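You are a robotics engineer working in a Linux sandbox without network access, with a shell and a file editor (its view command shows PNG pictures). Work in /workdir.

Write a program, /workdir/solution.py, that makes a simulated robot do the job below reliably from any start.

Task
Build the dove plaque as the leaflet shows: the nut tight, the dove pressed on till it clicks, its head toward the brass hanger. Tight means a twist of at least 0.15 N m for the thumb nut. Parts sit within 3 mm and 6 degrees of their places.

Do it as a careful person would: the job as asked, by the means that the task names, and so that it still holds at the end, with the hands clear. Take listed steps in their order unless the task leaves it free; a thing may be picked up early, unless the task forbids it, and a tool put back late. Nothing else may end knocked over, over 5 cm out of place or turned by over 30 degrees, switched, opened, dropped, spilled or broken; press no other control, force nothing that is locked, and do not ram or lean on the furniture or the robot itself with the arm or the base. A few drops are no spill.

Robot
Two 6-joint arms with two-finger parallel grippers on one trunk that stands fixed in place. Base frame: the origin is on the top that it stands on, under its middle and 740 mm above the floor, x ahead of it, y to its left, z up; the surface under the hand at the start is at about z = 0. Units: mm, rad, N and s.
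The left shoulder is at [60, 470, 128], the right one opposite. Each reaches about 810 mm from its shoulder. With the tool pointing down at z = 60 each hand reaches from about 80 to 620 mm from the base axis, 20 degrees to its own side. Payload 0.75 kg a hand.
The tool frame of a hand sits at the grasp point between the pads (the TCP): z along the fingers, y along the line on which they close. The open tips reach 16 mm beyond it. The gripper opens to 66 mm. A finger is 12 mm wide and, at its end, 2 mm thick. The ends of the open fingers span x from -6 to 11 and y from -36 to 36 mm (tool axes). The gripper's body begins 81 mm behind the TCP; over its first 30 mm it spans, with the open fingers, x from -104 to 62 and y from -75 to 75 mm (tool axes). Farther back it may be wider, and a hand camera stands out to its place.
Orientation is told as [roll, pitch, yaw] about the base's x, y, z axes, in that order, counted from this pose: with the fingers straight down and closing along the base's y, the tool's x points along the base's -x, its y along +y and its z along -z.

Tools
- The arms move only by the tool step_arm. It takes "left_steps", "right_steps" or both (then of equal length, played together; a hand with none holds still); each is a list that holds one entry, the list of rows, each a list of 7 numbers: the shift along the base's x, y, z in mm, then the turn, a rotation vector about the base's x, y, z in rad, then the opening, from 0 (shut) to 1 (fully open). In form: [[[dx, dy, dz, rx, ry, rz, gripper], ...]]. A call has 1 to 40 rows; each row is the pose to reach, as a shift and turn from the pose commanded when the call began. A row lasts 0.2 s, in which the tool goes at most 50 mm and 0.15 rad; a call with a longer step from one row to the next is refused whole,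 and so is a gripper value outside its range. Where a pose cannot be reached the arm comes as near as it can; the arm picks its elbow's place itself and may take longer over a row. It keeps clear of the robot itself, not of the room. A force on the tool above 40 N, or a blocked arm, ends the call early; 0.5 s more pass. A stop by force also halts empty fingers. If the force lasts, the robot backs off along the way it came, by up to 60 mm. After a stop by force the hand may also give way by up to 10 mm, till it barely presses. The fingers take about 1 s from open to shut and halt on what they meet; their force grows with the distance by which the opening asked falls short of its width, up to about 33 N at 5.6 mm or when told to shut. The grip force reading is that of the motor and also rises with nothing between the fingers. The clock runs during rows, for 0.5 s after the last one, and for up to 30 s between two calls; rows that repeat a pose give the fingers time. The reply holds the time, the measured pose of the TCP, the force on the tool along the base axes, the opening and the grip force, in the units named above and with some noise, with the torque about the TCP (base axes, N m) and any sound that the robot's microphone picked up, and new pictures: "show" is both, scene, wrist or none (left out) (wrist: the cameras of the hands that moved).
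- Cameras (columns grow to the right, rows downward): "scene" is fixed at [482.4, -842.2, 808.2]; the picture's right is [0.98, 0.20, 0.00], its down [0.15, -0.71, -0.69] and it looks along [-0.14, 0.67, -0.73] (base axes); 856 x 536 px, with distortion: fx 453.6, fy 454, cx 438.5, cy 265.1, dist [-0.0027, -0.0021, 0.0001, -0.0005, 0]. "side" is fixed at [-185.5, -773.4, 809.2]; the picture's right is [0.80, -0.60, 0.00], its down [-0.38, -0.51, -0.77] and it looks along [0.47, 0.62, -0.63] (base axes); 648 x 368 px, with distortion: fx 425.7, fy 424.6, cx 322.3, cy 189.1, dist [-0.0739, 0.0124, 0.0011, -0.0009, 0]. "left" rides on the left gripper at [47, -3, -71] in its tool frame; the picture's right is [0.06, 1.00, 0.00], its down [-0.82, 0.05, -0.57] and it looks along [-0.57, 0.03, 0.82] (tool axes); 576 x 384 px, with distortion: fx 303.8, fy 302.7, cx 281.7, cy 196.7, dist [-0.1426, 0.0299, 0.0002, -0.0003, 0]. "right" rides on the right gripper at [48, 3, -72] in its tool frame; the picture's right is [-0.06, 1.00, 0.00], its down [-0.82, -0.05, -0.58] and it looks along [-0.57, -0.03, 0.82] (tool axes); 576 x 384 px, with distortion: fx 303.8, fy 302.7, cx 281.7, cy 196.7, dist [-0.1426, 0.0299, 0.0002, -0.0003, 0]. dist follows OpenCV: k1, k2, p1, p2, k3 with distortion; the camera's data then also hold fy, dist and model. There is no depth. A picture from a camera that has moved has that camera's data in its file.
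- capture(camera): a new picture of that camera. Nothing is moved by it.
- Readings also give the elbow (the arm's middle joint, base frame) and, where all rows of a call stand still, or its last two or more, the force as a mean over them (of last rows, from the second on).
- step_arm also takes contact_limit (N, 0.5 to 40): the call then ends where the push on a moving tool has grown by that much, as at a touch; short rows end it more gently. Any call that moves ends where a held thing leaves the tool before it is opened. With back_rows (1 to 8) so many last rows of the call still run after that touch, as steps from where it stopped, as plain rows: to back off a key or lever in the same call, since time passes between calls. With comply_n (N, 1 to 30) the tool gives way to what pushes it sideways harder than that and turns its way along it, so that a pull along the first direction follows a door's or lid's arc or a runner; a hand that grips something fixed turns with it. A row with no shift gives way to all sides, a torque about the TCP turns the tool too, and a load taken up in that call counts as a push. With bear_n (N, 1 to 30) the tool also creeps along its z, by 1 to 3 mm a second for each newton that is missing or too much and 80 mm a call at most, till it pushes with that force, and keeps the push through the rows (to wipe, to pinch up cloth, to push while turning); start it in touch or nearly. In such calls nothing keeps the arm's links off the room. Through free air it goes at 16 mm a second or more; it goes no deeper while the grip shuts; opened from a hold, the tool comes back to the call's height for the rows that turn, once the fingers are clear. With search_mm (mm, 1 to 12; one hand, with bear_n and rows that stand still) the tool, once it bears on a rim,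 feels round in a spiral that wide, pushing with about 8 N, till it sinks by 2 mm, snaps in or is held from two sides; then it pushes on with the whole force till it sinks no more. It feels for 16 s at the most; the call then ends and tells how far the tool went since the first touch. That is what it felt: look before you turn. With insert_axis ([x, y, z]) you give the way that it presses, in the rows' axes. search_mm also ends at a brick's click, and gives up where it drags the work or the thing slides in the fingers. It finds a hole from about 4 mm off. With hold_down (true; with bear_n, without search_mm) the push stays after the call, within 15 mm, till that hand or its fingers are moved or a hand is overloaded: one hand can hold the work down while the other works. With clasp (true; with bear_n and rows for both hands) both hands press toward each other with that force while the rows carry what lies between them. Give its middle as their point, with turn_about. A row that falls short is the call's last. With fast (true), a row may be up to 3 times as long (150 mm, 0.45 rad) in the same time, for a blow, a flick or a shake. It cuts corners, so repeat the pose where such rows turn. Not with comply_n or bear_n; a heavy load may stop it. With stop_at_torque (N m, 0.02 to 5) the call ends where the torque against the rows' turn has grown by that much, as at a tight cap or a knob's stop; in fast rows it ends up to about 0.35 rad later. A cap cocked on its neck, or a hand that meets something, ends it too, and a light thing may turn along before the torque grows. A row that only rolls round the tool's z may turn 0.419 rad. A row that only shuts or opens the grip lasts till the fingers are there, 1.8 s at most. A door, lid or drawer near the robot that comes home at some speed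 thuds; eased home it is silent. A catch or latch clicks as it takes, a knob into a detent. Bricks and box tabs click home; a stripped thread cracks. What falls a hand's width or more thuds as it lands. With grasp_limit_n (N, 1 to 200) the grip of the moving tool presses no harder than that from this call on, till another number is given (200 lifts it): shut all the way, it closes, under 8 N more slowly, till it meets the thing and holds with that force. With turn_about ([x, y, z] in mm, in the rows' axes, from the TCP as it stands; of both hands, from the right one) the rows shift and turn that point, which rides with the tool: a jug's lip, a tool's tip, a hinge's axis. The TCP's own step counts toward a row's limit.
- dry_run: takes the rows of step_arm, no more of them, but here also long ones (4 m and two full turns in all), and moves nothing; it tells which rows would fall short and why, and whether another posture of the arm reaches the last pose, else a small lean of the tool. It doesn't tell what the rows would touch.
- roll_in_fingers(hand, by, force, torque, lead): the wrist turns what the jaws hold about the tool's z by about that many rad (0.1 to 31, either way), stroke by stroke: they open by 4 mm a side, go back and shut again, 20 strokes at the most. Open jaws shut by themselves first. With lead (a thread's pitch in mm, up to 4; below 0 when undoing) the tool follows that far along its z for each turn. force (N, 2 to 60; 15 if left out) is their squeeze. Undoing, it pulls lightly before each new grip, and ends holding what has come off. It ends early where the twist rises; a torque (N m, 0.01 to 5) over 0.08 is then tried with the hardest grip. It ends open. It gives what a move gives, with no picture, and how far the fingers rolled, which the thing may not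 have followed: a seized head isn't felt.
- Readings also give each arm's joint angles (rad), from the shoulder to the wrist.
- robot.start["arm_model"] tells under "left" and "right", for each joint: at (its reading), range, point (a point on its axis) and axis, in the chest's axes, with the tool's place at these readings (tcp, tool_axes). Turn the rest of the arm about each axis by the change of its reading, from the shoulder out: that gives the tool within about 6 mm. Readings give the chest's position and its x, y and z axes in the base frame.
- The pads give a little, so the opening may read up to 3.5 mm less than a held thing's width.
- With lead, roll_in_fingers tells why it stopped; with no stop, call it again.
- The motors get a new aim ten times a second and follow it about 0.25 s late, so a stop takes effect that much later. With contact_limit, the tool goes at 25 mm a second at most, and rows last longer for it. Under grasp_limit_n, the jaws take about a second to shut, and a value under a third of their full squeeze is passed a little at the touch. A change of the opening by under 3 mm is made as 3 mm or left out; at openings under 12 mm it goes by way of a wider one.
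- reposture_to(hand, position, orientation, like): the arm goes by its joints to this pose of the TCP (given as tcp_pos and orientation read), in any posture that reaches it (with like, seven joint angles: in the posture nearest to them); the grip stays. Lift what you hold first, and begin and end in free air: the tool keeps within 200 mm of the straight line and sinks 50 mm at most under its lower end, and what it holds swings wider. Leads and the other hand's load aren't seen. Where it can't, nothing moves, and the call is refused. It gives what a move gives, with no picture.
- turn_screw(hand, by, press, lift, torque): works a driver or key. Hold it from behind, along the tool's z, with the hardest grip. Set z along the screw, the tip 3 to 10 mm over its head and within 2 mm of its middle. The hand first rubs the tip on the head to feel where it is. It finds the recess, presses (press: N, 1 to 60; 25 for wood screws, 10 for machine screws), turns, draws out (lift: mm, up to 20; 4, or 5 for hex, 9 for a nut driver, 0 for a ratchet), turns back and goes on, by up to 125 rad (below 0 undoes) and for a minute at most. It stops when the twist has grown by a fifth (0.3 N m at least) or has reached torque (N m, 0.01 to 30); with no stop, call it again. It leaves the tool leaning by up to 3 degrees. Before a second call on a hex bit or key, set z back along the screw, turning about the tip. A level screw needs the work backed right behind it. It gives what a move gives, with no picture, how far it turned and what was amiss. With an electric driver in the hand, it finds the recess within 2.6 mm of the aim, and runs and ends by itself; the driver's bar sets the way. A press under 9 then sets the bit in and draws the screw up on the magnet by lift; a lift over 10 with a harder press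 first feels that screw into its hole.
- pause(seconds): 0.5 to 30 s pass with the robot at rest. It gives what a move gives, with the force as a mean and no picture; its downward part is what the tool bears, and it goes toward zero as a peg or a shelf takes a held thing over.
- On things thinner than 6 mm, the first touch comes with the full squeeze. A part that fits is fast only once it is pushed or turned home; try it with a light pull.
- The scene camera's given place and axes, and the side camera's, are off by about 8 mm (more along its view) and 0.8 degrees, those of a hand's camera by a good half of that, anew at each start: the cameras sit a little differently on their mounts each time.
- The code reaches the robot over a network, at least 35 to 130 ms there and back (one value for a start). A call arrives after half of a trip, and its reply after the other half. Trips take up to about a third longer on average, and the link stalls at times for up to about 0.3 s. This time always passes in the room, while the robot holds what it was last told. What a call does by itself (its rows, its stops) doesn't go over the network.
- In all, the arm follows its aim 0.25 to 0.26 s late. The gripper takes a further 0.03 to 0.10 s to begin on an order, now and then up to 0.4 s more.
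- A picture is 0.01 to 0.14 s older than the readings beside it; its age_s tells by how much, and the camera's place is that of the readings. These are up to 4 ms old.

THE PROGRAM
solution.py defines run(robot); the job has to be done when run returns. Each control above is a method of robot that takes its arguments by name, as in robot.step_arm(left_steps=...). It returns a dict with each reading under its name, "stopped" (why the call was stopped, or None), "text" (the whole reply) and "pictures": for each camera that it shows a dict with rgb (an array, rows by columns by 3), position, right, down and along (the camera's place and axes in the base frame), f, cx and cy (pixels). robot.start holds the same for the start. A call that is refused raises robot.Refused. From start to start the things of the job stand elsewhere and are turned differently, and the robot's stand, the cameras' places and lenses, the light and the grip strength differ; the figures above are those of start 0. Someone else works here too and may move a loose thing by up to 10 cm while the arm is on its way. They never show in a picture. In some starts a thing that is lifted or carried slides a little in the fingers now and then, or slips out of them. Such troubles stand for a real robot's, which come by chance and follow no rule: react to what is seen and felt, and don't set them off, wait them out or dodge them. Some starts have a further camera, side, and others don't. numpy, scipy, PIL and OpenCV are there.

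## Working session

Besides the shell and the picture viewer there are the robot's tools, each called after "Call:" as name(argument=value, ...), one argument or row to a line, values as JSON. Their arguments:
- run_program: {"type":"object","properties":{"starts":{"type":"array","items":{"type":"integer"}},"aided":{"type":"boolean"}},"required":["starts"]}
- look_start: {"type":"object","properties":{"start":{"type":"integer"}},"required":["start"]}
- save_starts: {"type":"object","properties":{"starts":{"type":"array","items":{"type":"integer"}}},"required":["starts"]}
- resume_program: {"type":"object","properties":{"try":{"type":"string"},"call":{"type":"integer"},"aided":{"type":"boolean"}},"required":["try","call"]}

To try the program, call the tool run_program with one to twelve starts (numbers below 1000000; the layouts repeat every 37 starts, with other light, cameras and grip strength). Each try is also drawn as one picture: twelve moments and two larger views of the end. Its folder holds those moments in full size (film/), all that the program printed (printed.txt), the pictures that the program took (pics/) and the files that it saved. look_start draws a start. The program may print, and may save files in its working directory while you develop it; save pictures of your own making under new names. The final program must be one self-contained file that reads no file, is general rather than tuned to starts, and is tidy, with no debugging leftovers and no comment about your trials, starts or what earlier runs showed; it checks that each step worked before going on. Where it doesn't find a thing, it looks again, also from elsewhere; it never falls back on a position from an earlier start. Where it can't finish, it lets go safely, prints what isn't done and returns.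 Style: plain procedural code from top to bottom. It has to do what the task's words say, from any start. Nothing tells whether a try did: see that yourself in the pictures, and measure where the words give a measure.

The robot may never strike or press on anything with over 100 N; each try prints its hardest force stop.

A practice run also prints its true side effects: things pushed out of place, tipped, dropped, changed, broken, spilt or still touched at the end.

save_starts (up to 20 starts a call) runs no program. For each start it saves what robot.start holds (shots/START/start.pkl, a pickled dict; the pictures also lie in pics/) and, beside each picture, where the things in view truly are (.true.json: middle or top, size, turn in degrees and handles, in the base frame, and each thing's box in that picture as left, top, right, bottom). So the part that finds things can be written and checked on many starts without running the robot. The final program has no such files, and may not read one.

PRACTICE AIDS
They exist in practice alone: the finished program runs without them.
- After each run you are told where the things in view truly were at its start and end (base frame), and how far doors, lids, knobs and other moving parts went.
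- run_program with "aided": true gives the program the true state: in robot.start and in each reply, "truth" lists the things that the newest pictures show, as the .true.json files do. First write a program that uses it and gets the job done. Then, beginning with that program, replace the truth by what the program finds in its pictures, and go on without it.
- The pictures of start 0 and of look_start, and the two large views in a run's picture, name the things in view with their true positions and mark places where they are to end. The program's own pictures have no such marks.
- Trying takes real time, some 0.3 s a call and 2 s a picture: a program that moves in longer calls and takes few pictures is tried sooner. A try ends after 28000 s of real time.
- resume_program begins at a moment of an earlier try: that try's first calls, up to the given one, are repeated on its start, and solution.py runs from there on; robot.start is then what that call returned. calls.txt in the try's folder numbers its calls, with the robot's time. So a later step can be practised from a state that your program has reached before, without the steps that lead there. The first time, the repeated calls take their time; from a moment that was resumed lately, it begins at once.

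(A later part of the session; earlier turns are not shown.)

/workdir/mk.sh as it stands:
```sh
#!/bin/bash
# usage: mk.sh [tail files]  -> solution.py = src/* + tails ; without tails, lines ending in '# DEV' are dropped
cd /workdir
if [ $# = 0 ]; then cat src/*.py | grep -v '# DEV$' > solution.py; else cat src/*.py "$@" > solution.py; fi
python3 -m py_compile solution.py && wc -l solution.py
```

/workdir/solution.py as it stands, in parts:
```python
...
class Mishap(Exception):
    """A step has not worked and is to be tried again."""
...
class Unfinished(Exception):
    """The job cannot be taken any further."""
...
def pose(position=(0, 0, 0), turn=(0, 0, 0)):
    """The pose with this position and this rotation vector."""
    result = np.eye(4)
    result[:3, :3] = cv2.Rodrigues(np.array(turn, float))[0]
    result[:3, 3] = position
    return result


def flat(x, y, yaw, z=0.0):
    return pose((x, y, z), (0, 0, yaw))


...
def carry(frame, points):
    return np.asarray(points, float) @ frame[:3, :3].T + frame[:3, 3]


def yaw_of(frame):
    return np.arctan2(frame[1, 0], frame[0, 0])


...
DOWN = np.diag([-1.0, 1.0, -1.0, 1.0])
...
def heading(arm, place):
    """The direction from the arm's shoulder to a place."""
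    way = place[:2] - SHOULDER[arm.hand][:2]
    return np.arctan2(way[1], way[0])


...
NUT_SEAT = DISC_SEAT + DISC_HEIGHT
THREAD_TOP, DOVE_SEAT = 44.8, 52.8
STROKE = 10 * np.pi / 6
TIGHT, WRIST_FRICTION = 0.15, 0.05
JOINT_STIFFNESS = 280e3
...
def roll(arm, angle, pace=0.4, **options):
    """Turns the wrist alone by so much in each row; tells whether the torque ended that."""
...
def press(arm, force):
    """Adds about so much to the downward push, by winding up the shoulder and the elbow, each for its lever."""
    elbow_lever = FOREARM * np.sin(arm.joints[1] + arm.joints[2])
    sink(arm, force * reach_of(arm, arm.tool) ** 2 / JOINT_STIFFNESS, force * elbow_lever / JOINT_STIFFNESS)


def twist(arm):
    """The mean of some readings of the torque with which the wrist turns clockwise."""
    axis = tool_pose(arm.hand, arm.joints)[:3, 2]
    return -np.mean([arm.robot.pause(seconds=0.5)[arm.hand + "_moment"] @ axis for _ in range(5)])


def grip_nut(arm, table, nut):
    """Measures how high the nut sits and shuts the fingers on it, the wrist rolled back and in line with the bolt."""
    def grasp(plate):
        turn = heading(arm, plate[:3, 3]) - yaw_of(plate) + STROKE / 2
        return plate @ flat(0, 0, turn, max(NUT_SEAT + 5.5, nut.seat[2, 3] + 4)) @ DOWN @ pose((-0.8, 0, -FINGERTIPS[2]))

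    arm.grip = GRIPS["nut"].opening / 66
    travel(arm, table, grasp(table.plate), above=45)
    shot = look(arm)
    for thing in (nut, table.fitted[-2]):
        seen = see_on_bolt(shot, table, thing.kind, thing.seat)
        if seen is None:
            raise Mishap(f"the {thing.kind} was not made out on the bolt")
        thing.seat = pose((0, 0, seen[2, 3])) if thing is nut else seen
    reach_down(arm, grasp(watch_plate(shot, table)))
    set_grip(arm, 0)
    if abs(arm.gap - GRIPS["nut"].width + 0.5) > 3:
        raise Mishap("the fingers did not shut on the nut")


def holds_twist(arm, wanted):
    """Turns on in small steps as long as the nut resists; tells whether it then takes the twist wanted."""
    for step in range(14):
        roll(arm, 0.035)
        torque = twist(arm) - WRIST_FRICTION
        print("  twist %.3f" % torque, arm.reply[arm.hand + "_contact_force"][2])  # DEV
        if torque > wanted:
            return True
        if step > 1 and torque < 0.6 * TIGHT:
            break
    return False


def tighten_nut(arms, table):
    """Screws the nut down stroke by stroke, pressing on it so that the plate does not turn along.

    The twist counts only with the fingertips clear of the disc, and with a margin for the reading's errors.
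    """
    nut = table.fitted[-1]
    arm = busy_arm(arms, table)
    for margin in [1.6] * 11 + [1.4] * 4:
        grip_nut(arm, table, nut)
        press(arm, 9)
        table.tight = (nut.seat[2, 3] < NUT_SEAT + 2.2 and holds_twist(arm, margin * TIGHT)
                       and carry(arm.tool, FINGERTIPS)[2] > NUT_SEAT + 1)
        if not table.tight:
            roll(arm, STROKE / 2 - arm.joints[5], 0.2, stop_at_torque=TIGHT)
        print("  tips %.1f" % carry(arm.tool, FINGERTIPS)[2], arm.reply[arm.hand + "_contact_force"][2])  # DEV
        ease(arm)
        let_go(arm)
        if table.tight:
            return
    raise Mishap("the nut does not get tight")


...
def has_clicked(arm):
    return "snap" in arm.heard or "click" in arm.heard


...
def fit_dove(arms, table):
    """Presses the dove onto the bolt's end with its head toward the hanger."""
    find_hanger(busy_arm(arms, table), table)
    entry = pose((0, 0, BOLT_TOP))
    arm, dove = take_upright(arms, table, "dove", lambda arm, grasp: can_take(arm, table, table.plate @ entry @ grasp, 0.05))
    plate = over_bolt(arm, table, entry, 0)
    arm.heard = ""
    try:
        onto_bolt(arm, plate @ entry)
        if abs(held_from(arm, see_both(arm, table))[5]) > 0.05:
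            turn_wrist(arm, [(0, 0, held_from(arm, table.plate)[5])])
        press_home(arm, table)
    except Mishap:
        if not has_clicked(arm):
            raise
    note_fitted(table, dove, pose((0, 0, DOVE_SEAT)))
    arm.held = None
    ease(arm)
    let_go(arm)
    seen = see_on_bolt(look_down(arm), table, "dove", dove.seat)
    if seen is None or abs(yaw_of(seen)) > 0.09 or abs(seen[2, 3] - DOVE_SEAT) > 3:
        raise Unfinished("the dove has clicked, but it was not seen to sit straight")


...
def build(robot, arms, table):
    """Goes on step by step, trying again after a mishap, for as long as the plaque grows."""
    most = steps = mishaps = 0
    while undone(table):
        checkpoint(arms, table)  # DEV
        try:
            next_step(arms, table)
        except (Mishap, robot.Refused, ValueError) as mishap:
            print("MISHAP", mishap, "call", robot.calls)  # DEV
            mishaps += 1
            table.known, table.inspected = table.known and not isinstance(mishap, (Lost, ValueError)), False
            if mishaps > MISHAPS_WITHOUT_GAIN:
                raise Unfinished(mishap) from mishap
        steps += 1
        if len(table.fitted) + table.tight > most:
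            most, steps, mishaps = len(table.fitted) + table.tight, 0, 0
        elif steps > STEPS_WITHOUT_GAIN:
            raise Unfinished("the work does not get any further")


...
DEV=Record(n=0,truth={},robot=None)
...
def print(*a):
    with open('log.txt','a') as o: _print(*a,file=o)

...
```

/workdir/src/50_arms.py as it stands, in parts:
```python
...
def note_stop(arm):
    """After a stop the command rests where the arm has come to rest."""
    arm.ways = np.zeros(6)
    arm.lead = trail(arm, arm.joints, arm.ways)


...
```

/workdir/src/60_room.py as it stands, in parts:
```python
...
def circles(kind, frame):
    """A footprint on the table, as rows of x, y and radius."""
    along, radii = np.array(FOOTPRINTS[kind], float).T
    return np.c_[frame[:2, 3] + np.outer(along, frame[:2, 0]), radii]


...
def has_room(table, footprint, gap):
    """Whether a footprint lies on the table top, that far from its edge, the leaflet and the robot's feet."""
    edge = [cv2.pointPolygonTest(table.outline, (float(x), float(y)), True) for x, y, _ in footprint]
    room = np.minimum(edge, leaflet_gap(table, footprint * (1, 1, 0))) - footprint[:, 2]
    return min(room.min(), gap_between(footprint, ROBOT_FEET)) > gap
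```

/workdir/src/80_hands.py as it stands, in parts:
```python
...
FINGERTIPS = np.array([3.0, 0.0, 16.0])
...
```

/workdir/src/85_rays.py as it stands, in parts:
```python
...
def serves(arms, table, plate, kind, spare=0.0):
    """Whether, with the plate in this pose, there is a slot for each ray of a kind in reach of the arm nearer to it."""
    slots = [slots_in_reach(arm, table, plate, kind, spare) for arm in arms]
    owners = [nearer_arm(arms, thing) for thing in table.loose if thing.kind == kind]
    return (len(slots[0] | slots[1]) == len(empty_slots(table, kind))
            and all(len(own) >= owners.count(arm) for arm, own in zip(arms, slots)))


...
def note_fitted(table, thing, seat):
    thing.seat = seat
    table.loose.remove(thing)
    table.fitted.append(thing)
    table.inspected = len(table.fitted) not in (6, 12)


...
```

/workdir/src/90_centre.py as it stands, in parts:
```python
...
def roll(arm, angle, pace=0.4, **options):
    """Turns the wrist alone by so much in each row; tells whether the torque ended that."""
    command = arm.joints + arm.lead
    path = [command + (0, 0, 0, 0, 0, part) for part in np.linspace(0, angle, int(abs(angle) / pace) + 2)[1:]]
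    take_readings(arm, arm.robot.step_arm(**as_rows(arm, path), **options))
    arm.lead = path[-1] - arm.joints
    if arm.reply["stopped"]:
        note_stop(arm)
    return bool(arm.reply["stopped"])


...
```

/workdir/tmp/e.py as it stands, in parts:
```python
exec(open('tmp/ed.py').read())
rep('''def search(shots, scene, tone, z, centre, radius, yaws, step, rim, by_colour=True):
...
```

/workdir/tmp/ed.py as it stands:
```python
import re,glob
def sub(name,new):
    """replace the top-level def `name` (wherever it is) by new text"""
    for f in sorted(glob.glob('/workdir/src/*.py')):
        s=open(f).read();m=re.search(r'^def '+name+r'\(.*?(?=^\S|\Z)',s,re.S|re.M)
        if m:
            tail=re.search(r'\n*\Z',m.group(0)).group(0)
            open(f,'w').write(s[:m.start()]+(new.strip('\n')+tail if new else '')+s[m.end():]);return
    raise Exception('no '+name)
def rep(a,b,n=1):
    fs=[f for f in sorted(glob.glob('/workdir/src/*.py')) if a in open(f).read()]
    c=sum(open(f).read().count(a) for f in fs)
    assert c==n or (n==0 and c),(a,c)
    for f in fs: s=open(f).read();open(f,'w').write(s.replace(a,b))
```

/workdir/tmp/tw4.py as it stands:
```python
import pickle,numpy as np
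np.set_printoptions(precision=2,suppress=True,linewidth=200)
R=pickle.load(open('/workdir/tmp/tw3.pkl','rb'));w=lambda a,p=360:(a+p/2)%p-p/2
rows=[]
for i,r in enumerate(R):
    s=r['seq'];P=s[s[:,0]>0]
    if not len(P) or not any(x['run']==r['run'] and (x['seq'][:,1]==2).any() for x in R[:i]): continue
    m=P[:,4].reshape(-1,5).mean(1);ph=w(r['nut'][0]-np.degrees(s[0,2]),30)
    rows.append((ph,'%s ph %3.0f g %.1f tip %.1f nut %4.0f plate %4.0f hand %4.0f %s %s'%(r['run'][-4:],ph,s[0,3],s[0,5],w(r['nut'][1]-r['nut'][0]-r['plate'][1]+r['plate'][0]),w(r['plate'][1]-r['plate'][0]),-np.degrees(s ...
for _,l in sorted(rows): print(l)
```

```bash
cd /workdir && grep -n "^def let_go" -A14 src/80_hands.py | cut -d- -f2- ; python3 - <<'E'
exec(open('tmp/ed.py').read())
rep('''STROKE = 10 * np.pi / 6
''','''NUT_FLAT = 2 * np.pi / 12
STROKE = 10 * NUT_FLAT
''')
rep('''    """Measures how high the nut sits and shuts the fingers on it, the wrist rolled back and in line with the bolt."""
    def grasp(plate):
        turn = heading(arm, plate[:3, 3]) - yaw_of(plate) + STROKE / 2
        return plate @ flat(0, 0, turn, max(NUT_SEAT + 5.5, nut.seat[2, 3] + 4)) @ DOWN @ pose((-0.8, 0, -FINGERTIPS[2]))
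''','''    """Measures how high the nut sits and shuts the fingers on it, in line with the bolt.

    The wrist is rolled back by a whole number of the nut's flats, since the fingers slip on its corners.
    """
    yaw = heading(arm, table.plate[:3, 3]) + STROKE / 2 + 0.1
    yaw -= (yaw - yaw_of(arm.tool)) % NUT_FLAT

    def grasp(plate):
        tips = flat(0, 0, yaw - yaw_of(plate), max(NUT_SEAT + 5.5, nut.seat[2, 3] + 4))
        return plate @ tips @ DOWN @ pose((-0.8, 0, -FINGERTIPS[2]))
''')
sub('holds_twist','''def wind_up(arm, wanted):
    """Turns on in small steps while the nut resists, till it takes the twist wanted; gives the twist that it then takes."""
    for step in range(16):
        roll(arm, 0.035)
        torque = twist(arm) - WRIST_FRICTION
        print("  twist %.3f" % torque, arm.reply[arm.hand + "_contact_force"][2])  # DEV
        if torque > wanted or (step > 2 and torque < 0.6 * TIGHT):
            break
    return torque
''')
rep('''    for margin in [1.6] * 11 + [1.4] * 4:
        grip_nut(arm, table, nut)
        press(arm, 9)
        table.tight = (nut.seat[2, 3] < NUT_SEAT + 2.2 and holds_twist(arm, margin * TIGHT)
                       and carry(arm.tool, FINGERTIPS)[2] > NUT_SEAT + 1)
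        if not table.tight:
            roll(arm, STROKE / 2 - arm.joints[5], 0.2, stop_at_torque=TIGHT)
''','''    for margin in [1.75] * 10 + [1.5] * 5:
        grip_nut(arm, table, nut)
        press(arm, 9)
        torque = wind_up(arm, margin * TIGHT) if nut.seat[2, 3] < NUT_SEAT + 2.2 else 0
        if torque > margin * TIGHT:
            table.tight = bool(carry(arm.tool, FINGERTIPS)[2] > NUT_SEAT + 1)
        else:
            roll(arm, STROKE / 2 - arm.joints[5], 0.2, stop_at_torque=TIGHT)
''')
rep('''        if table.tight:
            return
    raise Mishap("the nut does not get tight")''','''        if table.tight:
            print(f"The nut takes a twist of {torque:.2f} N m.")
            return
    raise Mishap("the nut does not get tight")''')
rep('''    note_fitted(table, dove, pose((0, 0, DOVE_SEAT)))
''','''    print("The dove has clicked." if has_clicked(arm) else "No click was heard, but the dove holds against a pull.")
    note_fitted(table, dove, pose((0, 0, DOVE_SEAT)))
''')
rep('''                raise Unfinished(mishap) from mishap
''','''                raise Unfinished(mishap) from mishap
            print(f"Trying again, because {mishap}.")
''')
rep('''"the dove has clicked, but it was not seen to sit straight"''','''"the dove is fast, but it was not seen to sit straight"''')
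E
grep -n "roll(arm" src/*.py | cut -c1-140; ./mk.sh >/dev/null; awk 'length>125{print FNR": "$0}' solution.py; grep -n "all(serves" -B12 -A4 src/85_rays.py; cat tmp/su.sh
```

```text
223:def let_go(arm, wider=10.0):
    """Opens the fingers a little and draws them off."""
    arm.held = None
    set_grip(arm, arm.gap + wider)
    move_joints(arm, line(arm, arm.joints, -28 * arm.tool[:3, 2]), step=12)


def lay_down(arm, place):
    """Lowers the held thing onto the table at a place and lets it go."""
    move(arm, raised(place @ inv(arm.hold), 4), step=12)
    lower(arm, held_height(arm) - 1, 2)
    arm.held.frame = levelled(arm.tool @ arm.hold)
    let_go(arm)


src/90_centre.py:88:def roll(arm, angle, pace=0.4, **options):
src/90_centre.py:147:        roll(arm, 0.035)
src/90_centre.py:169:            roll(arm, STROKE / 2 - arm.joints[5], 0.2, stop_at_torque=TIGHT)
1563:             if has_room(table, circles("plaque", plate), 5) and all(serves(arms, table, plate, kind, spare) for kind in kinds):
32-
33-def choose_bench(arms, table):
34-    """A pose for the plate between the two arms in which all its rays can be fitted."""
35-    def cost(plate):
36-        crowd = len(in_the_way(table.loose, circles("plaque", plate), 12))
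37-        stretch = max(reach_of(arm, plate) for arm in arms)
38-        return crowd + stretch / 5 + 2 * abs(yaw_of(inv(table.plate) @ plate))
39-
40-    plates = sorted((flat(x, y, yaw_of(table.plate) + turn) for x in range(200, 290, 10) for y in range(-30, 31, 10)
41-                     for turn in np.radians(np.arange(-30, 30, 5))), key=cost)
42-    for kinds, spare in ((RAYS, 0.13), (RAYS, 0.06), (RAYS[:1] if still_to_fit(table, RAYS[0]) else RAYS[1:], 0.03)):
43-        for plate in plates:
44:            if has_room(table, circles("plaque", plate), 5) and all(serves(arms, table, plate, kind, spare) for kind in kinds):
45-                return plate
46-    raise Lost("there is no place where the arms reach all the slots")
47-
48-
#!/bin/bash
# su.sh RUN : mishaps per start
for d in runs/$1_start*; do echo "== ${d#runs/}: $(grep -E '^(MISHAP|Stopped|CRASH|The plaque|While)' $d/log.txt | sed -E 's/MISHAP (the |a )?//; s/stopped in row [0-9]+ \((left|right) hand\): //; s/\(the readings.*one//; s/; the commanded.*one//; s/ call /@/; s/ does not lie flat in its slot/ notflat/; s/ lies otherwise than was thought/ otherwise/; s/(left|right) arm was stopped: the//; s/ on the tool passed its limit at//; s/Not done.*//; s/ ray//' | tr '\n' ';')"; done
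```

```bash
cd /workdir && python3 - <<'E'
exec(open('tmp/ed.py').read())
rep('''def roll(arm, angle, pace=0.4, **options):
    """Turns the wrist alone by so much in each row; tells whether the torque ended that."""''','''def roll(arm, angle, **options):
    """Turns the wrist alone."""''')
rep('''int(abs(angle) / pace)''','''int(abs(angle) / 0.2)''')
rep('''        note_stop(arm)
    return bool(arm.reply["stopped"])
''','''        note_stop(arm)
''')
rep('''arm.joints[5], 0.2, stop_at_torque''','''arm.joints[5], stop_at_torque''')
rep('''            if has_room(table, circles("plaque", plate), 5) and all(serves(arms, table, plate, kind, spare) for kind in kinds):
''','''            if (has_room(table, circles("plaque", plate), 5)
                    and all(serves(arms, table, plate, kind, spare) for kind in kinds)):
''')
E
./mk.sh dev/log.py
```

```text
2213 solution.py
```

Call:
run_program(
  starts=[5001,3001,3002,3003,3016,3017,3019,3021,3023,3025,3029,3031],
  aided=true,
)

```text
start 5001: the program ran to its end; ended at 1475 s after 776 calls; force stops 0; side effects: none; picture: runs/068_start5001/film.png
truly, at the start (base frame, mm): back plate middle [387.0, -11.0, 31.0], turned 73.0 degrees; long ray middle [472.0, 206.0, 6.0], turned -94.0 degrees; long ray middle [272.0, 163.0, 6.0], turned 16.0 degrees; long ray middle [322.0, 366.0, 6.0], turned -166.0 degrees; long ray middle [318.0, 242.0, 6.0], turned -171.0 degrees; long ray middle [418.0, 194.0, 6.0], turned 100.0 degrees; long ray middle [549.0, 234.0, 6.0], turned 104.0 degrees; short ray middle [582.0, -349.0, 6.0], turned -87.0 degrees; short ray middle [237.0, -461.0, 6.0], turned -36.0 degrees; short ray middle [196.0, -253.0, 6.0], turned 68.0 degrees; short ray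 middle [332.0, -385.0, 6.0], turned -52.0 degrees; short ray middle [396.0, -202.0, 6.0], turned 62.0 degrees; short ray middle [460.0, -299.0, 6.0], turned 14.0 degrees; clamp disc middle [567.0, -535.0, 9.0], turned -142.0 degrees; thumb nut middle [189.0, -116.0, 6.0], turned 170.0 degrees; wooden dove middle [502.0, 426.0, 9.0], turned 70.0 degrees
truly, at the end (base frame, mm): back plate middle [189.0, 6.0, 31.0], turned 80.0 degrees; long ray middle [144.0, 58.0, 15.0], turned 141.0 degrees; long ray middle [129.0, -28.0, 15.0], turned -160.0 degrees; long ray middle [195.0, -84.0, 15.0], turned -101.0 degrees; long ray middle [226.0, 88.0, 15.0], turned 80.0 degrees; long ray middle [293.0, 32.0, 15.0], turned 20.0 degrees; long ray middle [278.0, -54.0, 15.0], turned -40.0 degrees; short ray middle [165.0, -52.0, 15.0], turned -131.0 degrees; short ray middle [258.0, 56.0, 15.0], turned 49.0 degrees; short ray middle [187.0, 69.0, 15.0], turned 110.0 degrees; short ray middle [141.0, 14.0, 15.0], turned 170.0 degrees; short ray middle [282.0, -10.0, 15.0], turned -9.0 degrees; short ray middle [235.0, -66.0, 15.0], turned -71.0 degrees; clamp disc middle [211.0, 2.0, 30.0], turned -64.0 degrees; thumb nut middle [211.0, 2.0, 44.0], turned 132.0 degrees; wooden dove middle [213.0, 2.0, 62.0], turned 80.0 degrees

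start 3001: the program ran to its end; ended at 1695 s after 957 calls; force stops 0; side effects: none; picture: runs/068_start3001/film.png
truly, at the start (base frame, mm): back plate middle [389.0, -55.0, 31.0], turned -100.0 degrees; long ray middle [308.0, 365.0, 6.0], turned -38.0 degrees; long ray middle [244.0, 132.0, 6.0], turned -46.0 degrees; long ray middle [147.0, 231.0, 6.0], turned -65.0 degrees; long ray middle [630.0, 184.0, 6.0], turned -100.0 degrees; long ray middle [419.0, 178.0, 6.0], turned -30.0 degrees; long ray middle [466.0, 268.0, 6.0], turned -30.0 degrees; short ray middle [247.0, -256.0, 6.0], turned -69.0 degrees; short ray middle [176.0, -61.0, 6.0], turned -17.0 degrees; short ray middle [121.0, -255.0, 6.0], turned -22.0 degrees; short ray middle [383.0, -255.0, 6.0], turned 123.0 degrees; short ray middle [464.0, -436.0, 6.0], turned -91.0 degrees; short ray middle [307.0, -172.0, 6.0], turned 171.0 degrees; clamp disc middle [366.0, -404.0, 9.0], turned -168.0 degrees; thumb nut middle [454.0, -295.0, 6.0], turned -161.0 degrees; wooden dove middle [495.0, 380.0, 9.0], turned -98.0 degrees
truly, at the end (base frame, mm): back plate middle [243.0, -7.0, 31.0], turned -98.0 degrees; long ray middle [141.0, -38.0, 15.0], turned -157.0 degrees; long ray middle [302.0, 29.0, 15.0], turned 22.0 degrees; long ray middle [209.0, -91.0, 15.0], turned -98.0 degrees; long ray middle [291.0, -58.0, 15.0], turned -37.0 degrees; long ray middle [234.0, 82.0, 15.0], turned 82.0 degrees; long ray middle [152.0, 49.0, 15.0], turned 142.0 degrees; short ray middle [177.0, -61.0, 15.0], turned -128.0 degrees; short ray middle [248.0, -71.0, 15.0], turned -68.0 degrees; short ray middle [150.0, 6.0, 15.0], turned 171.0 degrees; short ray middle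 [292.0, -14.0, 15.0], turned -7.0 degrees; short ray middle [195.0, 62.0, 15.0], turned 112.0 degrees; short ray middle [265.0, 52.0, 15.0], turned 52.0 degrees; clamp disc middle [221.0, -5.0, 30.0], turned -129.0 degrees; thumb nut middle [221.0, -4.0, 44.0], turned -140.0 degrees; wooden dove middle [219.0, -4.0, 62.0], turned -97.0 degrees

start 3002: the program ran to its end; ended at 1816 s after 1020 calls; force stops 0; side effects: none; picture: runs/068_start3002/film.png
truly, at the start (base frame, mm): back plate middle [279.0, 46.0, 31.0], turned -124.0 degrees; long ray middle [351.0, 505.0, 6.0], turned -14.0 degrees; long ray middle [195.0, 298.0, 6.0], turned 178.0 degrees; long ray middle [304.0, 389.0, 6.0], turned -42.0 degrees; long ray middle [421.0, 161.0, 6.0], turned -33.0 degrees; long ray middle [309.0, 210.0, 6.0], turned 0.0 degrees; long ray middle [359.0, 278.0, 6.0], turned -35.0 degrees; short ray middle [95.0, 101.0, 6.0], turned -45.0 degrees; short ray middle [246.0, -108.0, 6.0], turned -12.0 degrees; short ray middle [184.0, -184.0, 6.0], turned 25.0 degrees; short ray middle [84.0, -45.0, 6.0], turned 104.0 degrees; short ray middle [43.0, -214.0, 6.0], turned -29.0 degrees; short ray middle [162.0, -255.0, 6.0], turned -24.0 degrees; clamp disc middle [-53.0, -299.0, 9.0], turned 115.0 degrees; thumb nut middle [162.0, -61.0, 6.0], turned 105.0 degrees; wooden dove middle [664.0, 364.0, 9.0], turned -81.0 degrees
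truly, at the end (base frame, mm): back plate middle [237.0, -13.0, 31.0], turned -104.0 degrees; long ray middle [279.0, -68.0, 15.0], turned -43.0 degrees; long ray middle [237.0, 78.0, 15.0], turned 76.0 degrees; long ray middle [132.0, -32.0, 15.0], turned -163.0 degrees; long ray middle [153.0, 54.0, 15.0], turned 136.0 degrees; long ray middle [300.0, 17.0, 15.0], turned 16.0 degrees; long ray middle [195.0, -92.0, 15.0], turned -104.0 degrees; short ray middle [146.0, 10.0, 15.0], turned 166.0 degrees; short ray middle [285.0, -24.0, 15.0], turned -14.0 degrees; short ray middle [166.0, -58.0, 15.0], turned -134.0 degrees; short ray middle [266.0, 44.0, 15.0], turned 46.0 degrees; short ray middle [196.0, 61.0, 15.0], turned 105.0 degrees; short ray middle [235.0, -76.0, 15.0], turned -74.0 degrees; clamp disc middle [216.0, -8.0, 30.0], turned 51.0 degrees; thumb nut middle [216.0, -7.0, 44.0], turned 61.0 degrees; wooden dove middle [213.0, -7.0, 62.0], turned -104.0 degrees

start 3003: the program ran to its end; ended at 1546 s after 794 calls; force stops 0; side effects: none; picture: runs/068_start3003/film.png
truly, at the start (base frame, mm): back plate middle [387.0, -11.0, 31.0], turned 73.0 degrees; long ray middle [472.0, 206.0, 6.0], turned -94.0 degrees; long ray middle [272.0, 163.0, 6.0], turned 16.0 degrees; long ray middle [322.0, 366.0, 6.0], turned -166.0 degrees; long ray middle [318.0, 242.0, 6.0], turned -171.0 degrees; long ray middle [418.0, 194.0, 6.0], turned 100.0 degrees; long ray middle [549.0, 234.0, 6.0], turned 104.0 degrees; short ray middle [582.0, -349.0, 6.0], turned -87.0 degrees; short ray middle [237.0, -461.0, 6.0], turned -36.0 degrees; short ray middle [196.0, -253.0, 6.0], turned 68.0 degrees; short ray middle [332.0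, -385.0, 6.0], turned -52.0 degrees; short ray middle [396.0, -202.0, 6.0], turned 62.0 degrees; short ray middle [460.0, -299.0, 6.0], turned 14.0 degrees; clamp disc middle [567.0, -535.0, 9.0], turned -142.0 degrees; thumb nut middle [189.0, -116.0, 6.0], turned 170.0 degrees; wooden dove middle [502.0, 426.0, 9.0], turned 70.0 degrees
truly, at the end (base frame, mm): back plate middle [193.0, 5.0, 31.0], turned 81.0 degrees; long ray middle [296.0, 33.0, 15.0], turned 21.0 degrees; long ray middle [201.0, -85.0, 15.0], turned -99.0 degrees; long ray middle [146.0, 56.0, 15.0], turned 141.0 degrees; long ray middle [229.0, 89.0, 15.0], turned 80.0 degrees; long ray middle [133.0, -30.0, 15.0], turned -159.0 degrees; long ray middle [283.0, -53.0, 15.0], turned -39.0 degrees; short ray middle [189.0, 69.0, 15.0], turned 110.0 degrees; short ray middle [143.0, 13.0, 15.0], turned 170.0 degrees; short ray middle [241.0, -66.0, 15.0], turned -68.0 degrees; short ray middle [285.0, -9.0, 15.0], turned -9.0 degrees; short ray middle [260.0, 57.0, 15.0], turned 51.0 degrees; short ray middle [169.0, -54.0, 15.0], turned -129.0 degrees; clamp disc middle [214.0, 2.0, 30.0], turned -86.0 degrees; thumb nut middle [214.0, 2.0, 44.0], turned 146.0 degrees; wooden dove middle [217.0, 1.0, 62.0], turned 80.0 degrees

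start 3016: the program ran to its end; ended at 1655 s after 839 calls; force stops 0; side effects: none; picture: runs/068_start3016/film.png
truly, at the start (base frame, mm): back plate middle [386.0, 37.0, 31.0], turned 79.0 degrees; long ray middle [178.0, 124.0, 6.0], turned -38.0 degrees; long ray middle [218.0, 218.0, 6.0], turned 5.0 degrees; long ray middle [261.0, 313.0, 6.0], turned -7.0 degrees; long ray middle [432.0, 187.0, 6.0], turned 3.0 degrees; long ray middle [385.0, 298.0, 6.0], turned -101.0 degrees; long ray middle [487.0, 376.0, 6.0], turned 137.0 degrees; short ray middle [241.0, -423.0, 6.0], turned -6.0 degrees; short ray middle [195.0, -239.0, 6.0], turned 67.0 degrees; short ray middle [122.0, -313.0, 6.0], turned -54.0 degrees; short ray middle [566.0, -310.0, 6.0], turned 129.0 degrees; short ray middle [277.0, -160.0, 6.0], turned 69.0 degrees; short ray middle [340.0, -245.0, 6.0], turned 102.0 degrees; clamp disc middle [450.0, -385.0, 9.0], turned 89.0 degrees; thumb nut middle [485.0, -152.0, 6.0], turned 50.0 degrees; wooden dove middle [266.0, 453.0, 9.0], turned -16.0 degrees
truly, at the end (base frame, mm): back plate middle [188.0, 2.0, 31.0], turned 79.0 degrees; long ray middle [128.0, -31.0, 15.0], turned -161.0 degrees; long ray middle [144.0, 55.0, 15.0], turned 139.0 degrees; long ray middle [228.0, 84.0, 15.0], turned 78.0 degrees; long ray middle [276.0, -59.0, 15.0], turned -41.0 degrees; long ray middle [193.0, -88.0, 15.0], turned -101.0 degrees; long ray middle [293.0, 26.0, 15.0], turned 19.0 degrees; short ray middle [140.0, 12.0, 15.0], turned 169.0 degrees; short ray middle [233.0, -70.0, 15.0], turned -71.0 degrees; short ray middle [258.0, 51.0, 15.0], turned 49.0 degrees; short ray middle [187.0, 66.0,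 15.0], turned 109.0 degrees; short ray middle [163.0, -56.0, 15.0], turned -132.0 degrees; short ray middle [280.0, -16.0, 15.0], turned -11.0 degrees; clamp disc middle [211.0, -2.0, 30.0], turned 137.0 degrees; thumb nut middle [210.0, -2.0, 44.0], turned 60.0 degrees; wooden dove middle [212.0, -3.0, 62.0], turned 79.0 degrees

start 3017: the program ran to its end; ended at 1630 s after 901 calls; force stops 0; side effects: none; picture: runs/068_start3017/film.png
truly, at the start (base frame, mm): back plate middle [213.0, -64.0, 31.0], turned 96.0 degrees; long ray middle [187.0, 128.0, 6.0], turned -158.0 degrees; long ray middle [103.0, 311.0, 6.0], turned 33.0 degrees; long ray middle [183.0, 200.0, 6.0], turned -8.0 degrees; long ray middle [322.0, 131.0, 6.0], turned -26.0 degrees; long ray middle [480.0, 91.0, 6.0], turned -80.0 degrees; long ray middle [400.0, 197.0, 6.0], turned -1.0 degrees; short ray middle [198.0, -258.0, 6.0], turned 91.0 degrees; short ray middle [276.0, -267.0, 6.0], turned -124.0 degrees; short ray middle [306.0, -427.0, 6.0], turned 133.0 degrees; short ray middle [357.0, -326.0, 6.0], turned -162.0 degrees; short ray middle [193.0, -359.0, 6.0], turned -96.0 degrees; short ray middle [56.0, -258.0, 6.0], turned -64.0 degrees; clamp disc middle [322.0, -567.0, 9.0], turned 49.0 degrees; thumb nut middle [185.0, -473.0, 6.0], turned 117.0 degrees; wooden dove middle [279.0, 387.0, 9.0], turned 133.0 degrees
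truly, at the end (base frame, mm): back plate middle [203.0, 1.0, 31.0], turned 82.0 degrees; long ray middle [237.0, 85.0, 15.0], turned 82.0 degrees; long ray middle [155.0, 51.0, 15.0], turned 142.0 degrees; long ray middle [305.0, 31.0, 15.0], turned 22.0 degrees; long ray middle [144.0, -35.0, 15.0], turned -158.0 degrees; long ray middle [212.0, -88.0, 15.0], turned -99.0 degrees; long ray middle [294.0, -56.0, 15.0], turned -38.0 degrees; short ray middle [252.0, -68.0, 15.0], turned -67.0 degrees; short ray middle [296.0, -11.0, 15.0], turned -7.0 degrees; short ray middle [181.0, -58.0, 15.0], turned -128.0 degrees; short ray middle [154.0, 8.0, 15.0], turned 173.0 degrees; short ray middle [269.0, 54.0, 15.0], turned 51.0 degrees; short ray middle [198.0, 64.0, 15.0], turned 112.0 degrees; clamp disc middle [225.0, -2.0, 30.0], turned 138.0 degrees; thumb nut middle [224.0, -2.0, 44.0], turned 119.0 degrees; wooden dove middle [227.0, -2.0, 62.0], turned 82.0 degrees

start 3019: the program ran to its end; ended at 1754 s after 887 calls; force stops 0; side effects: none; picture: runs/068_start3019/film.png
truly, at the start (base frame, mm): back plate middle [464.0, -108.0, 31.0], turned 180.0 degrees; long ray middle [296.0, 146.0, 6.0], turned 156.0 degrees; long ray middle [270.0, -48.0, 6.0], turned 139.0 degrees; long ray middle [362.0, 225.0, 6.0], turned -17.0 degrees; long ray middle [504.0, 66.0, 6.0], turned 169.0 degrees; long ray middle [265.0, 329.0, 6.0], turned 125.0 degrees; long ray middle [491.0, 220.0, 6.0], turned 66.0 degrees; short ray middle [532.0, -318.0, 6.0], turned 86.0 degrees; short ray middle [368.0, -454.0, 6.0], turned -145.0 degrees; short ray middle [311.0, -296.0, 6.0], turned -120.0 degrees; short ray middle [229.0,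 -338.0, 6.0], turned -146.0 degrees; short ray middle [287.0, -149.0, 6.0], turned 10.0 degrees; short ray middle [389.0, -368.0, 6.0], turned 6.0 degrees; clamp disc middle [473.0, -568.0, 9.0], turned -10.0 degrees; thumb nut middle [383.0, -310.0, 6.0], turned -28.0 degrees; wooden dove middle [477.0, 378.0, 9.0], turned -63.0 degrees
truly, at the end (base frame, mm): back plate middle [211.0, -33.0, 31.0], turned -158.0 degrees; long ray middle [122.0, -45.0, 15.0], turned -158.0 degrees; long ray middle [192.0, -99.0, 15.0], turned -97.0 degrees; long ray middle [215.0, 74.0, 15.0], turned 82.0 degrees; long ray middle [272.0, -66.0, 15.0], turned -38.0 degrees; long ray middle [284.0, 21.0, 15.0], turned 22.0 degrees; long ray middle [134.0, 41.0, 15.0], turned 142.0 degrees; short ray middle [176.0, 54.0, 15.0], turned 112.0 degrees; short ray middle [159.0, -69.0, 15.0], turned -128.0 degrees; short ray middle [230.0, -79.0, 15.0], turned -68.0 degrees; short ray middle [132.0, -2.0, 15.0], turned 172.0 degrees; short ray middle [274.0, -22.0, 15.0], turned -8.0 degrees; short ray middle [247.0, 44.0, 15.0], turned 52.0 degrees; clamp disc middle [203.0, -13.0, 30.0], turned 91.0 degrees; thumb nut middle [203.0, -13.0, 44.0], turned 3.0 degrees; wooden dove middle [202.0, -10.0, 62.0], turned -158.0 degrees

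start 3021: the program ran to its end; ended at 1396 s after 773 calls; force stops 0; side effects: none; picture: runs/068_start3021/film.png
truly, at the start (base frame, mm): back plate middle [334.0, -3.0, 31.0], turned -94.0 degrees; long ray middle [154.0, 84.0, 6.0], turned 31.0 degrees; long ray middle [243.0, 409.0, 6.0], turned 162.0 degrees; long ray middle [230.0, 187.0, 6.0], turned 170.0 degrees; long ray middle [362.0, 146.0, 6.0], turned 22.0 degrees; long ray middle [403.0, 221.0, 6.0], turned -4.0 degrees; long ray middle [275.0, 296.0, 6.0], turned 1.0 degrees; short ray middle [485.0, -413.0, 6.0], turned -56.0 degrees; short ray middle [54.0, -271.0, 6.0], turned 39.0 degrees; short ray middle [207.0, -212.0, 6.0], turned -80.0 degrees; short ray middle [392.0, -461.0, 6.0], turned 123.0 degrees; short ray middle [329.0, -299.0, 6.0], turned 145.0 degrees; short ray middle [446.0, -308.0, 6.0], turned -20.0 degrees; clamp disc middle [221.0, -511.0, 9.0], turned 177.0 degrees; thumb nut middle [77.0, -55.0, 6.0], turned 36.0 degrees; wooden dove middle [400.0, 398.0, 9.0], turned 88.0 degrees
truly, at the end (base frame, mm): back plate middle [244.0, -8.0, 31.0], turned -104.0 degrees; long ray middle [286.0, -64.0, 15.0], turned -44.0 degrees; long ray middle [160.0, 59.0, 15.0], turned 136.0 degrees; long ray middle [139.0, -26.0, 15.0], turned -164.0 degrees; long ray middle [245.0, 82.0, 15.0], turned 76.0 degrees; long ray middle [307.0, 21.0, 15.0], turned 15.0 degrees; long ray middle [202.0, -88.0, 15.0], turned -103.0 degrees; short ray middle [173.0, -54.0, 15.0], turned -134.0 degrees; short ray middle [292.0, -20.0, 15.0], turned -14.0 degrees; short ray middle [154.0, 16.0, 15.0], turned 166.0 degrees; short ray middle [242.0, -71.0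, 15.0], turned -74.0 degrees; short ray middle [204.0, 66.0, 15.0], turned 106.0 degrees; short ray middle [273.0, 48.0, 15.0], turned 45.0 degrees; clamp disc middle [223.0, -2.0, 30.0], turned -88.0 degrees; thumb nut middle [223.0, -2.0, 44.0], turned 8.0 degrees; wooden dove middle [221.0, -2.0, 62.0], turned -105.0 degrees

start 3023: the program ran to its end; ended at 1558 s after 853 calls; force stops 0; side effects: none; picture: runs/068_start3023/film.png
truly, at the start (base frame, mm): back plate middle [403.0, 33.0, 31.0], turned -100.0 degrees; long ray middle [223.0, 114.0, 6.0], turned -147.0 degrees; long ray middle [146.0, 291.0, 6.0], turned -93.0 degrees; long ray middle [315.0, 373.0, 6.0], turned -46.0 degrees; long ray middle [478.0, 191.0, 6.0], turned 125.0 degrees; long ray middle [338.0, 243.0, 6.0], turned 50.0 degrees; long ray middle [563.0, 300.0, 6.0], turned -28.0 degrees; short ray middle [228.0, -87.0, 6.0], turned 170.0 degrees; short ray middle [452.0, -146.0, 6.0], turned -98.0 degrees; short ray middle [140.0, -223.0, 6.0], turned 111.0 degrees; short ray middle [377.0, -113.0, 6.0], turned -6.0 degrees; short ray middle [346.0, -312.0, 6.0], turned 151.0 degrees; short ray middle [412.0, -227.0, 6.0], turned -178.0 degrees; clamp disc middle [392.0, -460.0, 9.0], turned -69.0 degrees; thumb nut middle [178.0, -326.0, 6.0], turned -137.0 degrees; wooden dove middle [570.0, 452.0, 9.0], turned 36.0 degrees
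truly, at the end (base frame, mm): back plate middle [242.0, -10.0, 31.0], turned -95.0 degrees; long ray middle [149.0, 43.0, 15.0], turned 145.0 degrees; long ray middle [300.0, 29.0, 15.0], turned 25.0 degrees; long ray middle [229.0, 79.0, 15.0], turned 85.0 degrees; long ray middle [213.0, -95.0, 15.0], turned -95.0 degrees; long ray middle [291.0, -58.0, 15.0], turned -36.0 degrees; long ray middle [141.0, -44.0, 15.0], turned -156.0 degrees; short ray middle [262.0, 51.0, 15.0], turned 55.0 degrees; short ray middle [190.0, 57.0, 15.0], turned 115.0 degrees; short ray middle [291.0, -14.0, 15.0], turned -5.0 degrees; short ray middle [179.0, -66.0, 15.0], turned -125.0 degrees; short ray middle [149.0, -1.0, 15.0], turned 175.0 degrees; short ray middle [250.0, -72.0, 15.0], turned -65.0 degrees; clamp disc middle [220.0, -8.0, 30.0], turned 6.0 degrees; thumb nut middle [220.0, -8.0, 44.0], turned -125.0 degrees; wooden dove middle [218.0, -7.0, 62.0], turned -95.0 degrees

start 3025: the program ran to its end; ended at 1710 s after 925 calls; force stops 0; side effects: none; picture: runs/068_start3025/film.png
truly, at the start (base frame, mm): back plate middle [472.0, -29.0, 31.0], turned 85.0 degrees; long ray middle [338.0, 178.0, 6.0], turned -26.0 degrees; long ray middle [243.0, 162.0, 6.0], turned -85.0 degrees; long ray middle [153.0, 231.0, 6.0], turned -113.0 degrees; long ray middle [494.0, 162.0, 6.0], turned -163.0 degrees; long ray middle [581.0, 300.0, 6.0], turned -63.0 degrees; long ray middle [356.0, 302.0, 6.0], turned 29.0 degrees; short ray middle [251.0, -230.0, 6.0], turned 89.0 degrees; short ray middle [315.0, -407.0, 6.0], turned 1.0 degrees; short ray middle [202.0, -284.0, 6.0], turned 116.0 degrees; short ray middle [584.0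, -372.0, 6.0], turned 2.0 degrees; short ray middle [346.0, -316.0, 6.0], turned 25.0 degrees; short ray middle [408.0, -209.0, 6.0], turned -131.0 degrees; clamp disc middle [459.0, -436.0, 9.0], turned 85.0 degrees; thumb nut middle [608.0, -537.0, 6.0], turned 47.0 degrees; wooden dove middle [523.0, 459.0, 9.0], turned 80.0 degrees
truly, at the end (base frame, mm): back plate middle [181.0, -4.0, 31.0], turned 82.0 degrees; long ray middle [122.0, -40.0, 15.0], turned -157.0 degrees; long ray middle [214.0, 79.0, 15.0], turned 82.0 degrees; long ray middle [271.0, -61.0, 15.0], turned -38.0 degrees; long ray middle [283.0, 26.0, 15.0], turned 22.0 degrees; long ray middle [190.0, -93.0, 15.0], turned -99.0 degrees; long ray middle [133.0, 46.0, 15.0], turned 142.0 degrees; short ray middle [159.0, -63.0, 15.0], turned -127.0 degrees; short ray middle [175.0, 59.0, 15.0], turned 113.0 degrees; short ray middle [230.0, -73.0, 15.0], turned -68.0 degrees; short ray middle [132.0, 2.0, 15.0], turned 172.0 degrees; short ray middle [274.0, -16.0, 15.0], turned -6.0 degrees; short ray middle [246.0, 50.0, 15.0], turned 53.0 degrees; clamp disc middle [202.0, -7.0, 30.0], turned 156.0 degrees; thumb nut middle [202.0, -7.0, 44.0], turned 101.0 degrees; wooden dove middle [205.0, -7.0, 62.0], turned 82.0 degrees

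start 3029: the program ran to its end; ended at 1580 s after 800 calls; force stops 0; side effects: none; picture: runs/068_start3029/film.png
truly, at the start (base frame, mm): back plate middle [392.0, -81.0, 31.0], turned -85.0 degrees; long ray middle [146.0, 13.0, 6.0], turned 152.0 degrees; long ray middle [234.0, 207.0, 6.0], turned 150.0 degrees; long ray middle [328.0, 265.0, 6.0], turned -68.0 degrees; long ray middle [429.0, 86.0, 6.0], turned -141.0 degrees; long ray middle [286.0, 78.0, 6.0], turned 4.0 degrees; long ray middle [215.0, 312.0, 6.0], turned -13.0 degrees; short ray middle [360.0, -329.0, 6.0], turned 22.0 degrees; short ray middle [304.0, -396.0, 6.0], turned 17.0 degrees; short ray middle [380.0, -241.0, 6.0], turned 2.0 degrees; short ray middle [531.0, -277.0, 6.0], turned -61.0 degrees; short ray middle [467.0, -265.0, 6.0], turned 80.0 degrees; short ray middle [337.0, -524.0, 6.0], turned -58.0 degrees; clamp disc middle [206.0, -234.0, 9.0], turned 172.0 degrees; thumb nut middle [431.0, -496.0, 6.0], turned -2.0 degrees; wooden dove middle [557.0, 364.0, 9.0], turned -159.0 degrees
truly, at the end (base frame, mm): back plate middle [236.0, -2.0, 31.0], turned -97.0 degrees; long ray middle [203.0, -86.0, 15.0], turned -97.0 degrees; long ray middle [224.0, 88.0, 15.0], turned 83.0 degrees; long ray middle [294.0, 35.0, 15.0], turned 23.0 degrees; long ray middle [283.0, -52.0, 15.0], turned -38.0 degrees; long ray middle [133.0, -33.0, 15.0], turned -157.0 degrees; long ray middle [144.0, 53.0, 15.0], turned 144.0 degrees; short ray middle [285.0, -7.0, 15.0], turned -6.0 degrees; short ray middle [170.0, -56.0, 15.0], turned -128.0 degrees; short ray middle [257.0, 58.0, 15.0], turned 53.0 degrees; short ray middle [186.0, 67.0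, 15.0], turned 113.0 degrees; short ray middle [242.0, -65.0, 15.0], turned -67.0 degrees; short ray middle [143.0, 10.0, 15.0], turned 173.0 degrees; clamp disc middle [214.0, 1.0, 30.0], turned -157.0 degrees; thumb nut middle [214.0, 1.0, 44.0], turned 48.0 degrees; wooden dove middle [211.0, 1.0, 62.0], turned -97.0 degrees

start 3031: the program ran to its end; ended at 1620 s after 834 calls; force stops 0; side effects: none; picture: runs/068_start3031/film.png
truly, at the start (base frame, mm): back plate middle [351.0, -120.0, 31.0], turned 86.0 degrees; long ray middle [217.0, 73.0, 6.0], turned -61.0 degrees; long ray middle [282.0, 190.0, 6.0], turned -7.0 degrees; long ray middle [399.0, 63.0, 6.0], turned 176.0 degrees; long ray middle [417.0, 183.0, 6.0], turned 77.0 degrees; long ray middle [285.0, 305.0, 6.0], turned -150.0 degrees; long ray middle [544.0, 110.0, 6.0], turned -62.0 degrees; short ray middle [235.0, -360.0, 6.0], turned -131.0 degrees; short ray middle [296.0, -619.0, 6.0], turned -38.0 degrees; short ray middle [27.0, -274.0, 6.0], turned 177.0 degrees; short ray middle [502.0, -86.0, 6.0], turned -101.0 degrees; short ray middle [158.0, -190.0, 6.0], turned -64.0 degrees; short ray middle [376.0, -331.0, 6.0], turned -138.0 degrees; clamp disc middle [358.0, -465.0, 9.0], turned -73.0 degrees; thumb nut middle [199.0, -49.0, 6.0], turned 24.0 degrees; wooden dove middle [505.0, 345.0, 9.0], turned -171.0 degrees
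truly, at the end (base frame, mm): back plate middle [199.0, -2.0, 31.0], turned 82.0 degrees; long ray middle [209.0, -92.0, 15.0], turned -98.0 degrees; long ray middle [234.0, 82.0, 15.0], turned 82.0 degrees; long ray middle [290.0, -59.0, 15.0], turned -38.0 degrees; long ray middle [302.0, 28.0, 15.0], turned 22.0 degrees; long ray middle [153.0, 49.0, 15.0], turned 142.0 degrees; long ray middle [140.0, -38.0, 15.0], turned -158.0 degrees; short ray middle [265.0, 51.0, 15.0], turned 52.0 degrees; short ray middle [292.0, -15.0, 15.0], turned -8.0 degrees; short ray middle [248.0, -72.0, 15.0], turned -69.0 degrees; short ray middle [195.0, 61.0, 15.0], turned 112.0 degrees; short ray middle [151.0, 5.0, 15.0], turned 172.0 degrees; short ray middle [177.0, -61.0, 15.0], turned -128.0 degrees; clamp disc middle [222.0, -5.0, 30.0], turned 3.0 degrees; thumb nut middle [221.0, -5.0, 44.0], turned -8.0 degrees; wooden dove middle [224.0, -5.0, 62.0], turned 81.0 degrees
```

```bash
cd /workdir; tmp/su.sh 068 | cut -c1-300; python3 tmp/tw3.py tmp/tw3.pkl 068; python3 tmp/tw4.py | sort -s -k1,1; grep -h "The nut takes\|The dove has\|No click" runs/068*/log.txt | sort | uniq -c
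```

```text
== 068_start3001: fingers did not shut on the long@67;long notflat@176;long notflat@223;The plaque is built.;
== 068_start3002: fingers did not shut on the short@99;fingers did not get down round the thing@164;fingers did not get down round the thing@204;fingers did not get down round the thing@243;The plaque is built.;
== 068_start3003: fingers did not shut on the long@107;The plaque is built.;
== 068_start3016: fingers did not shut on the dove@773;The plaque is built.;
== 068_start3017: fingers did not shut on the long@197;nut cannot be reached@605;The plaque is built.;
== 068_start3019: The plaque is built.;
== 068_start3021: The plaque is built.;
== 068_start3023: long notflat@130;The plaque is built.;
== 068_start3025: long notflat@177;fingers did not shut on the short@470; held thing left the tool@632;The plaque is built.;
== 068_start3029:  held thing left the tool@235;The plaque is built.;
== 068_start3031:  held thing left the tool@768;The plaque is built.;
== 068_start5001: The plaque is built.;
3001 ph  15 g 26.2 tip 43.9 nut   -1 plate    0 hand   -2 END  18 35
3002 ph  15 g 26.2 tip 43.2 nut   -1 plate    0 hand   -2 END  28 37
3003 ph  14 g 26.0 tip 42.1 nut   -2 plate    0 hand   -3 END  26 32
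3016 ph  14 g 26.2 tip 40.9 nut   -1 plate    0 hand   -4 END  24 28 32
3017 ph -15 g 26.2 tip 43.6 nut  -11 plate   -1 hand  -13 END  19 26 28 28 24 25 32
3019 ph -15 g 26.2 tip 38.9 nut   -3 plate    0 hand   -5 END  25 30 31
3019 ph -14 g 26.2 tip 40.6 nut   -2 plate    0 hand   -3 END  26 35
3021 ph  13 g 26.3 tip 42.3 nut   -6 plate    0 hand   -9 END  15 23 29 27 33
3023 ph   0 g 26.9 tip 43.1 nut  -24 plate    5 hand  -34 stop 19 22 22 24 24 19 18 22 14 13
3023 ph  15 g 26.1 tip 43.4 nut   -1 plate    0 hand   -3 END  30 36
3025 ph  15 g 26.2 tip 42.1 nut   -2 plate    0 hand   -3 END  29 32
3029 ph  14 g 26.2 tip 44.0 nut    0 plate    0 hand   -3 END  24 32
3031 ph -15 g 26.3 tip 41.6 nut    0 plate    0 hand   -3 END  27 32
5001 ph  14 g 26.2 tip 41.8 nut   -7 plate    0 hand  -11 END  24 25 27 27 29 32
     12 The dove has clicked.
      8 The nut takes a twist of 0.27 N m.
      2 The nut takes a twist of 0.30 N m.
      1 The nut takes a twist of 0.31 N m.
      1 The nut takes a twist of 0.32 N m.
```

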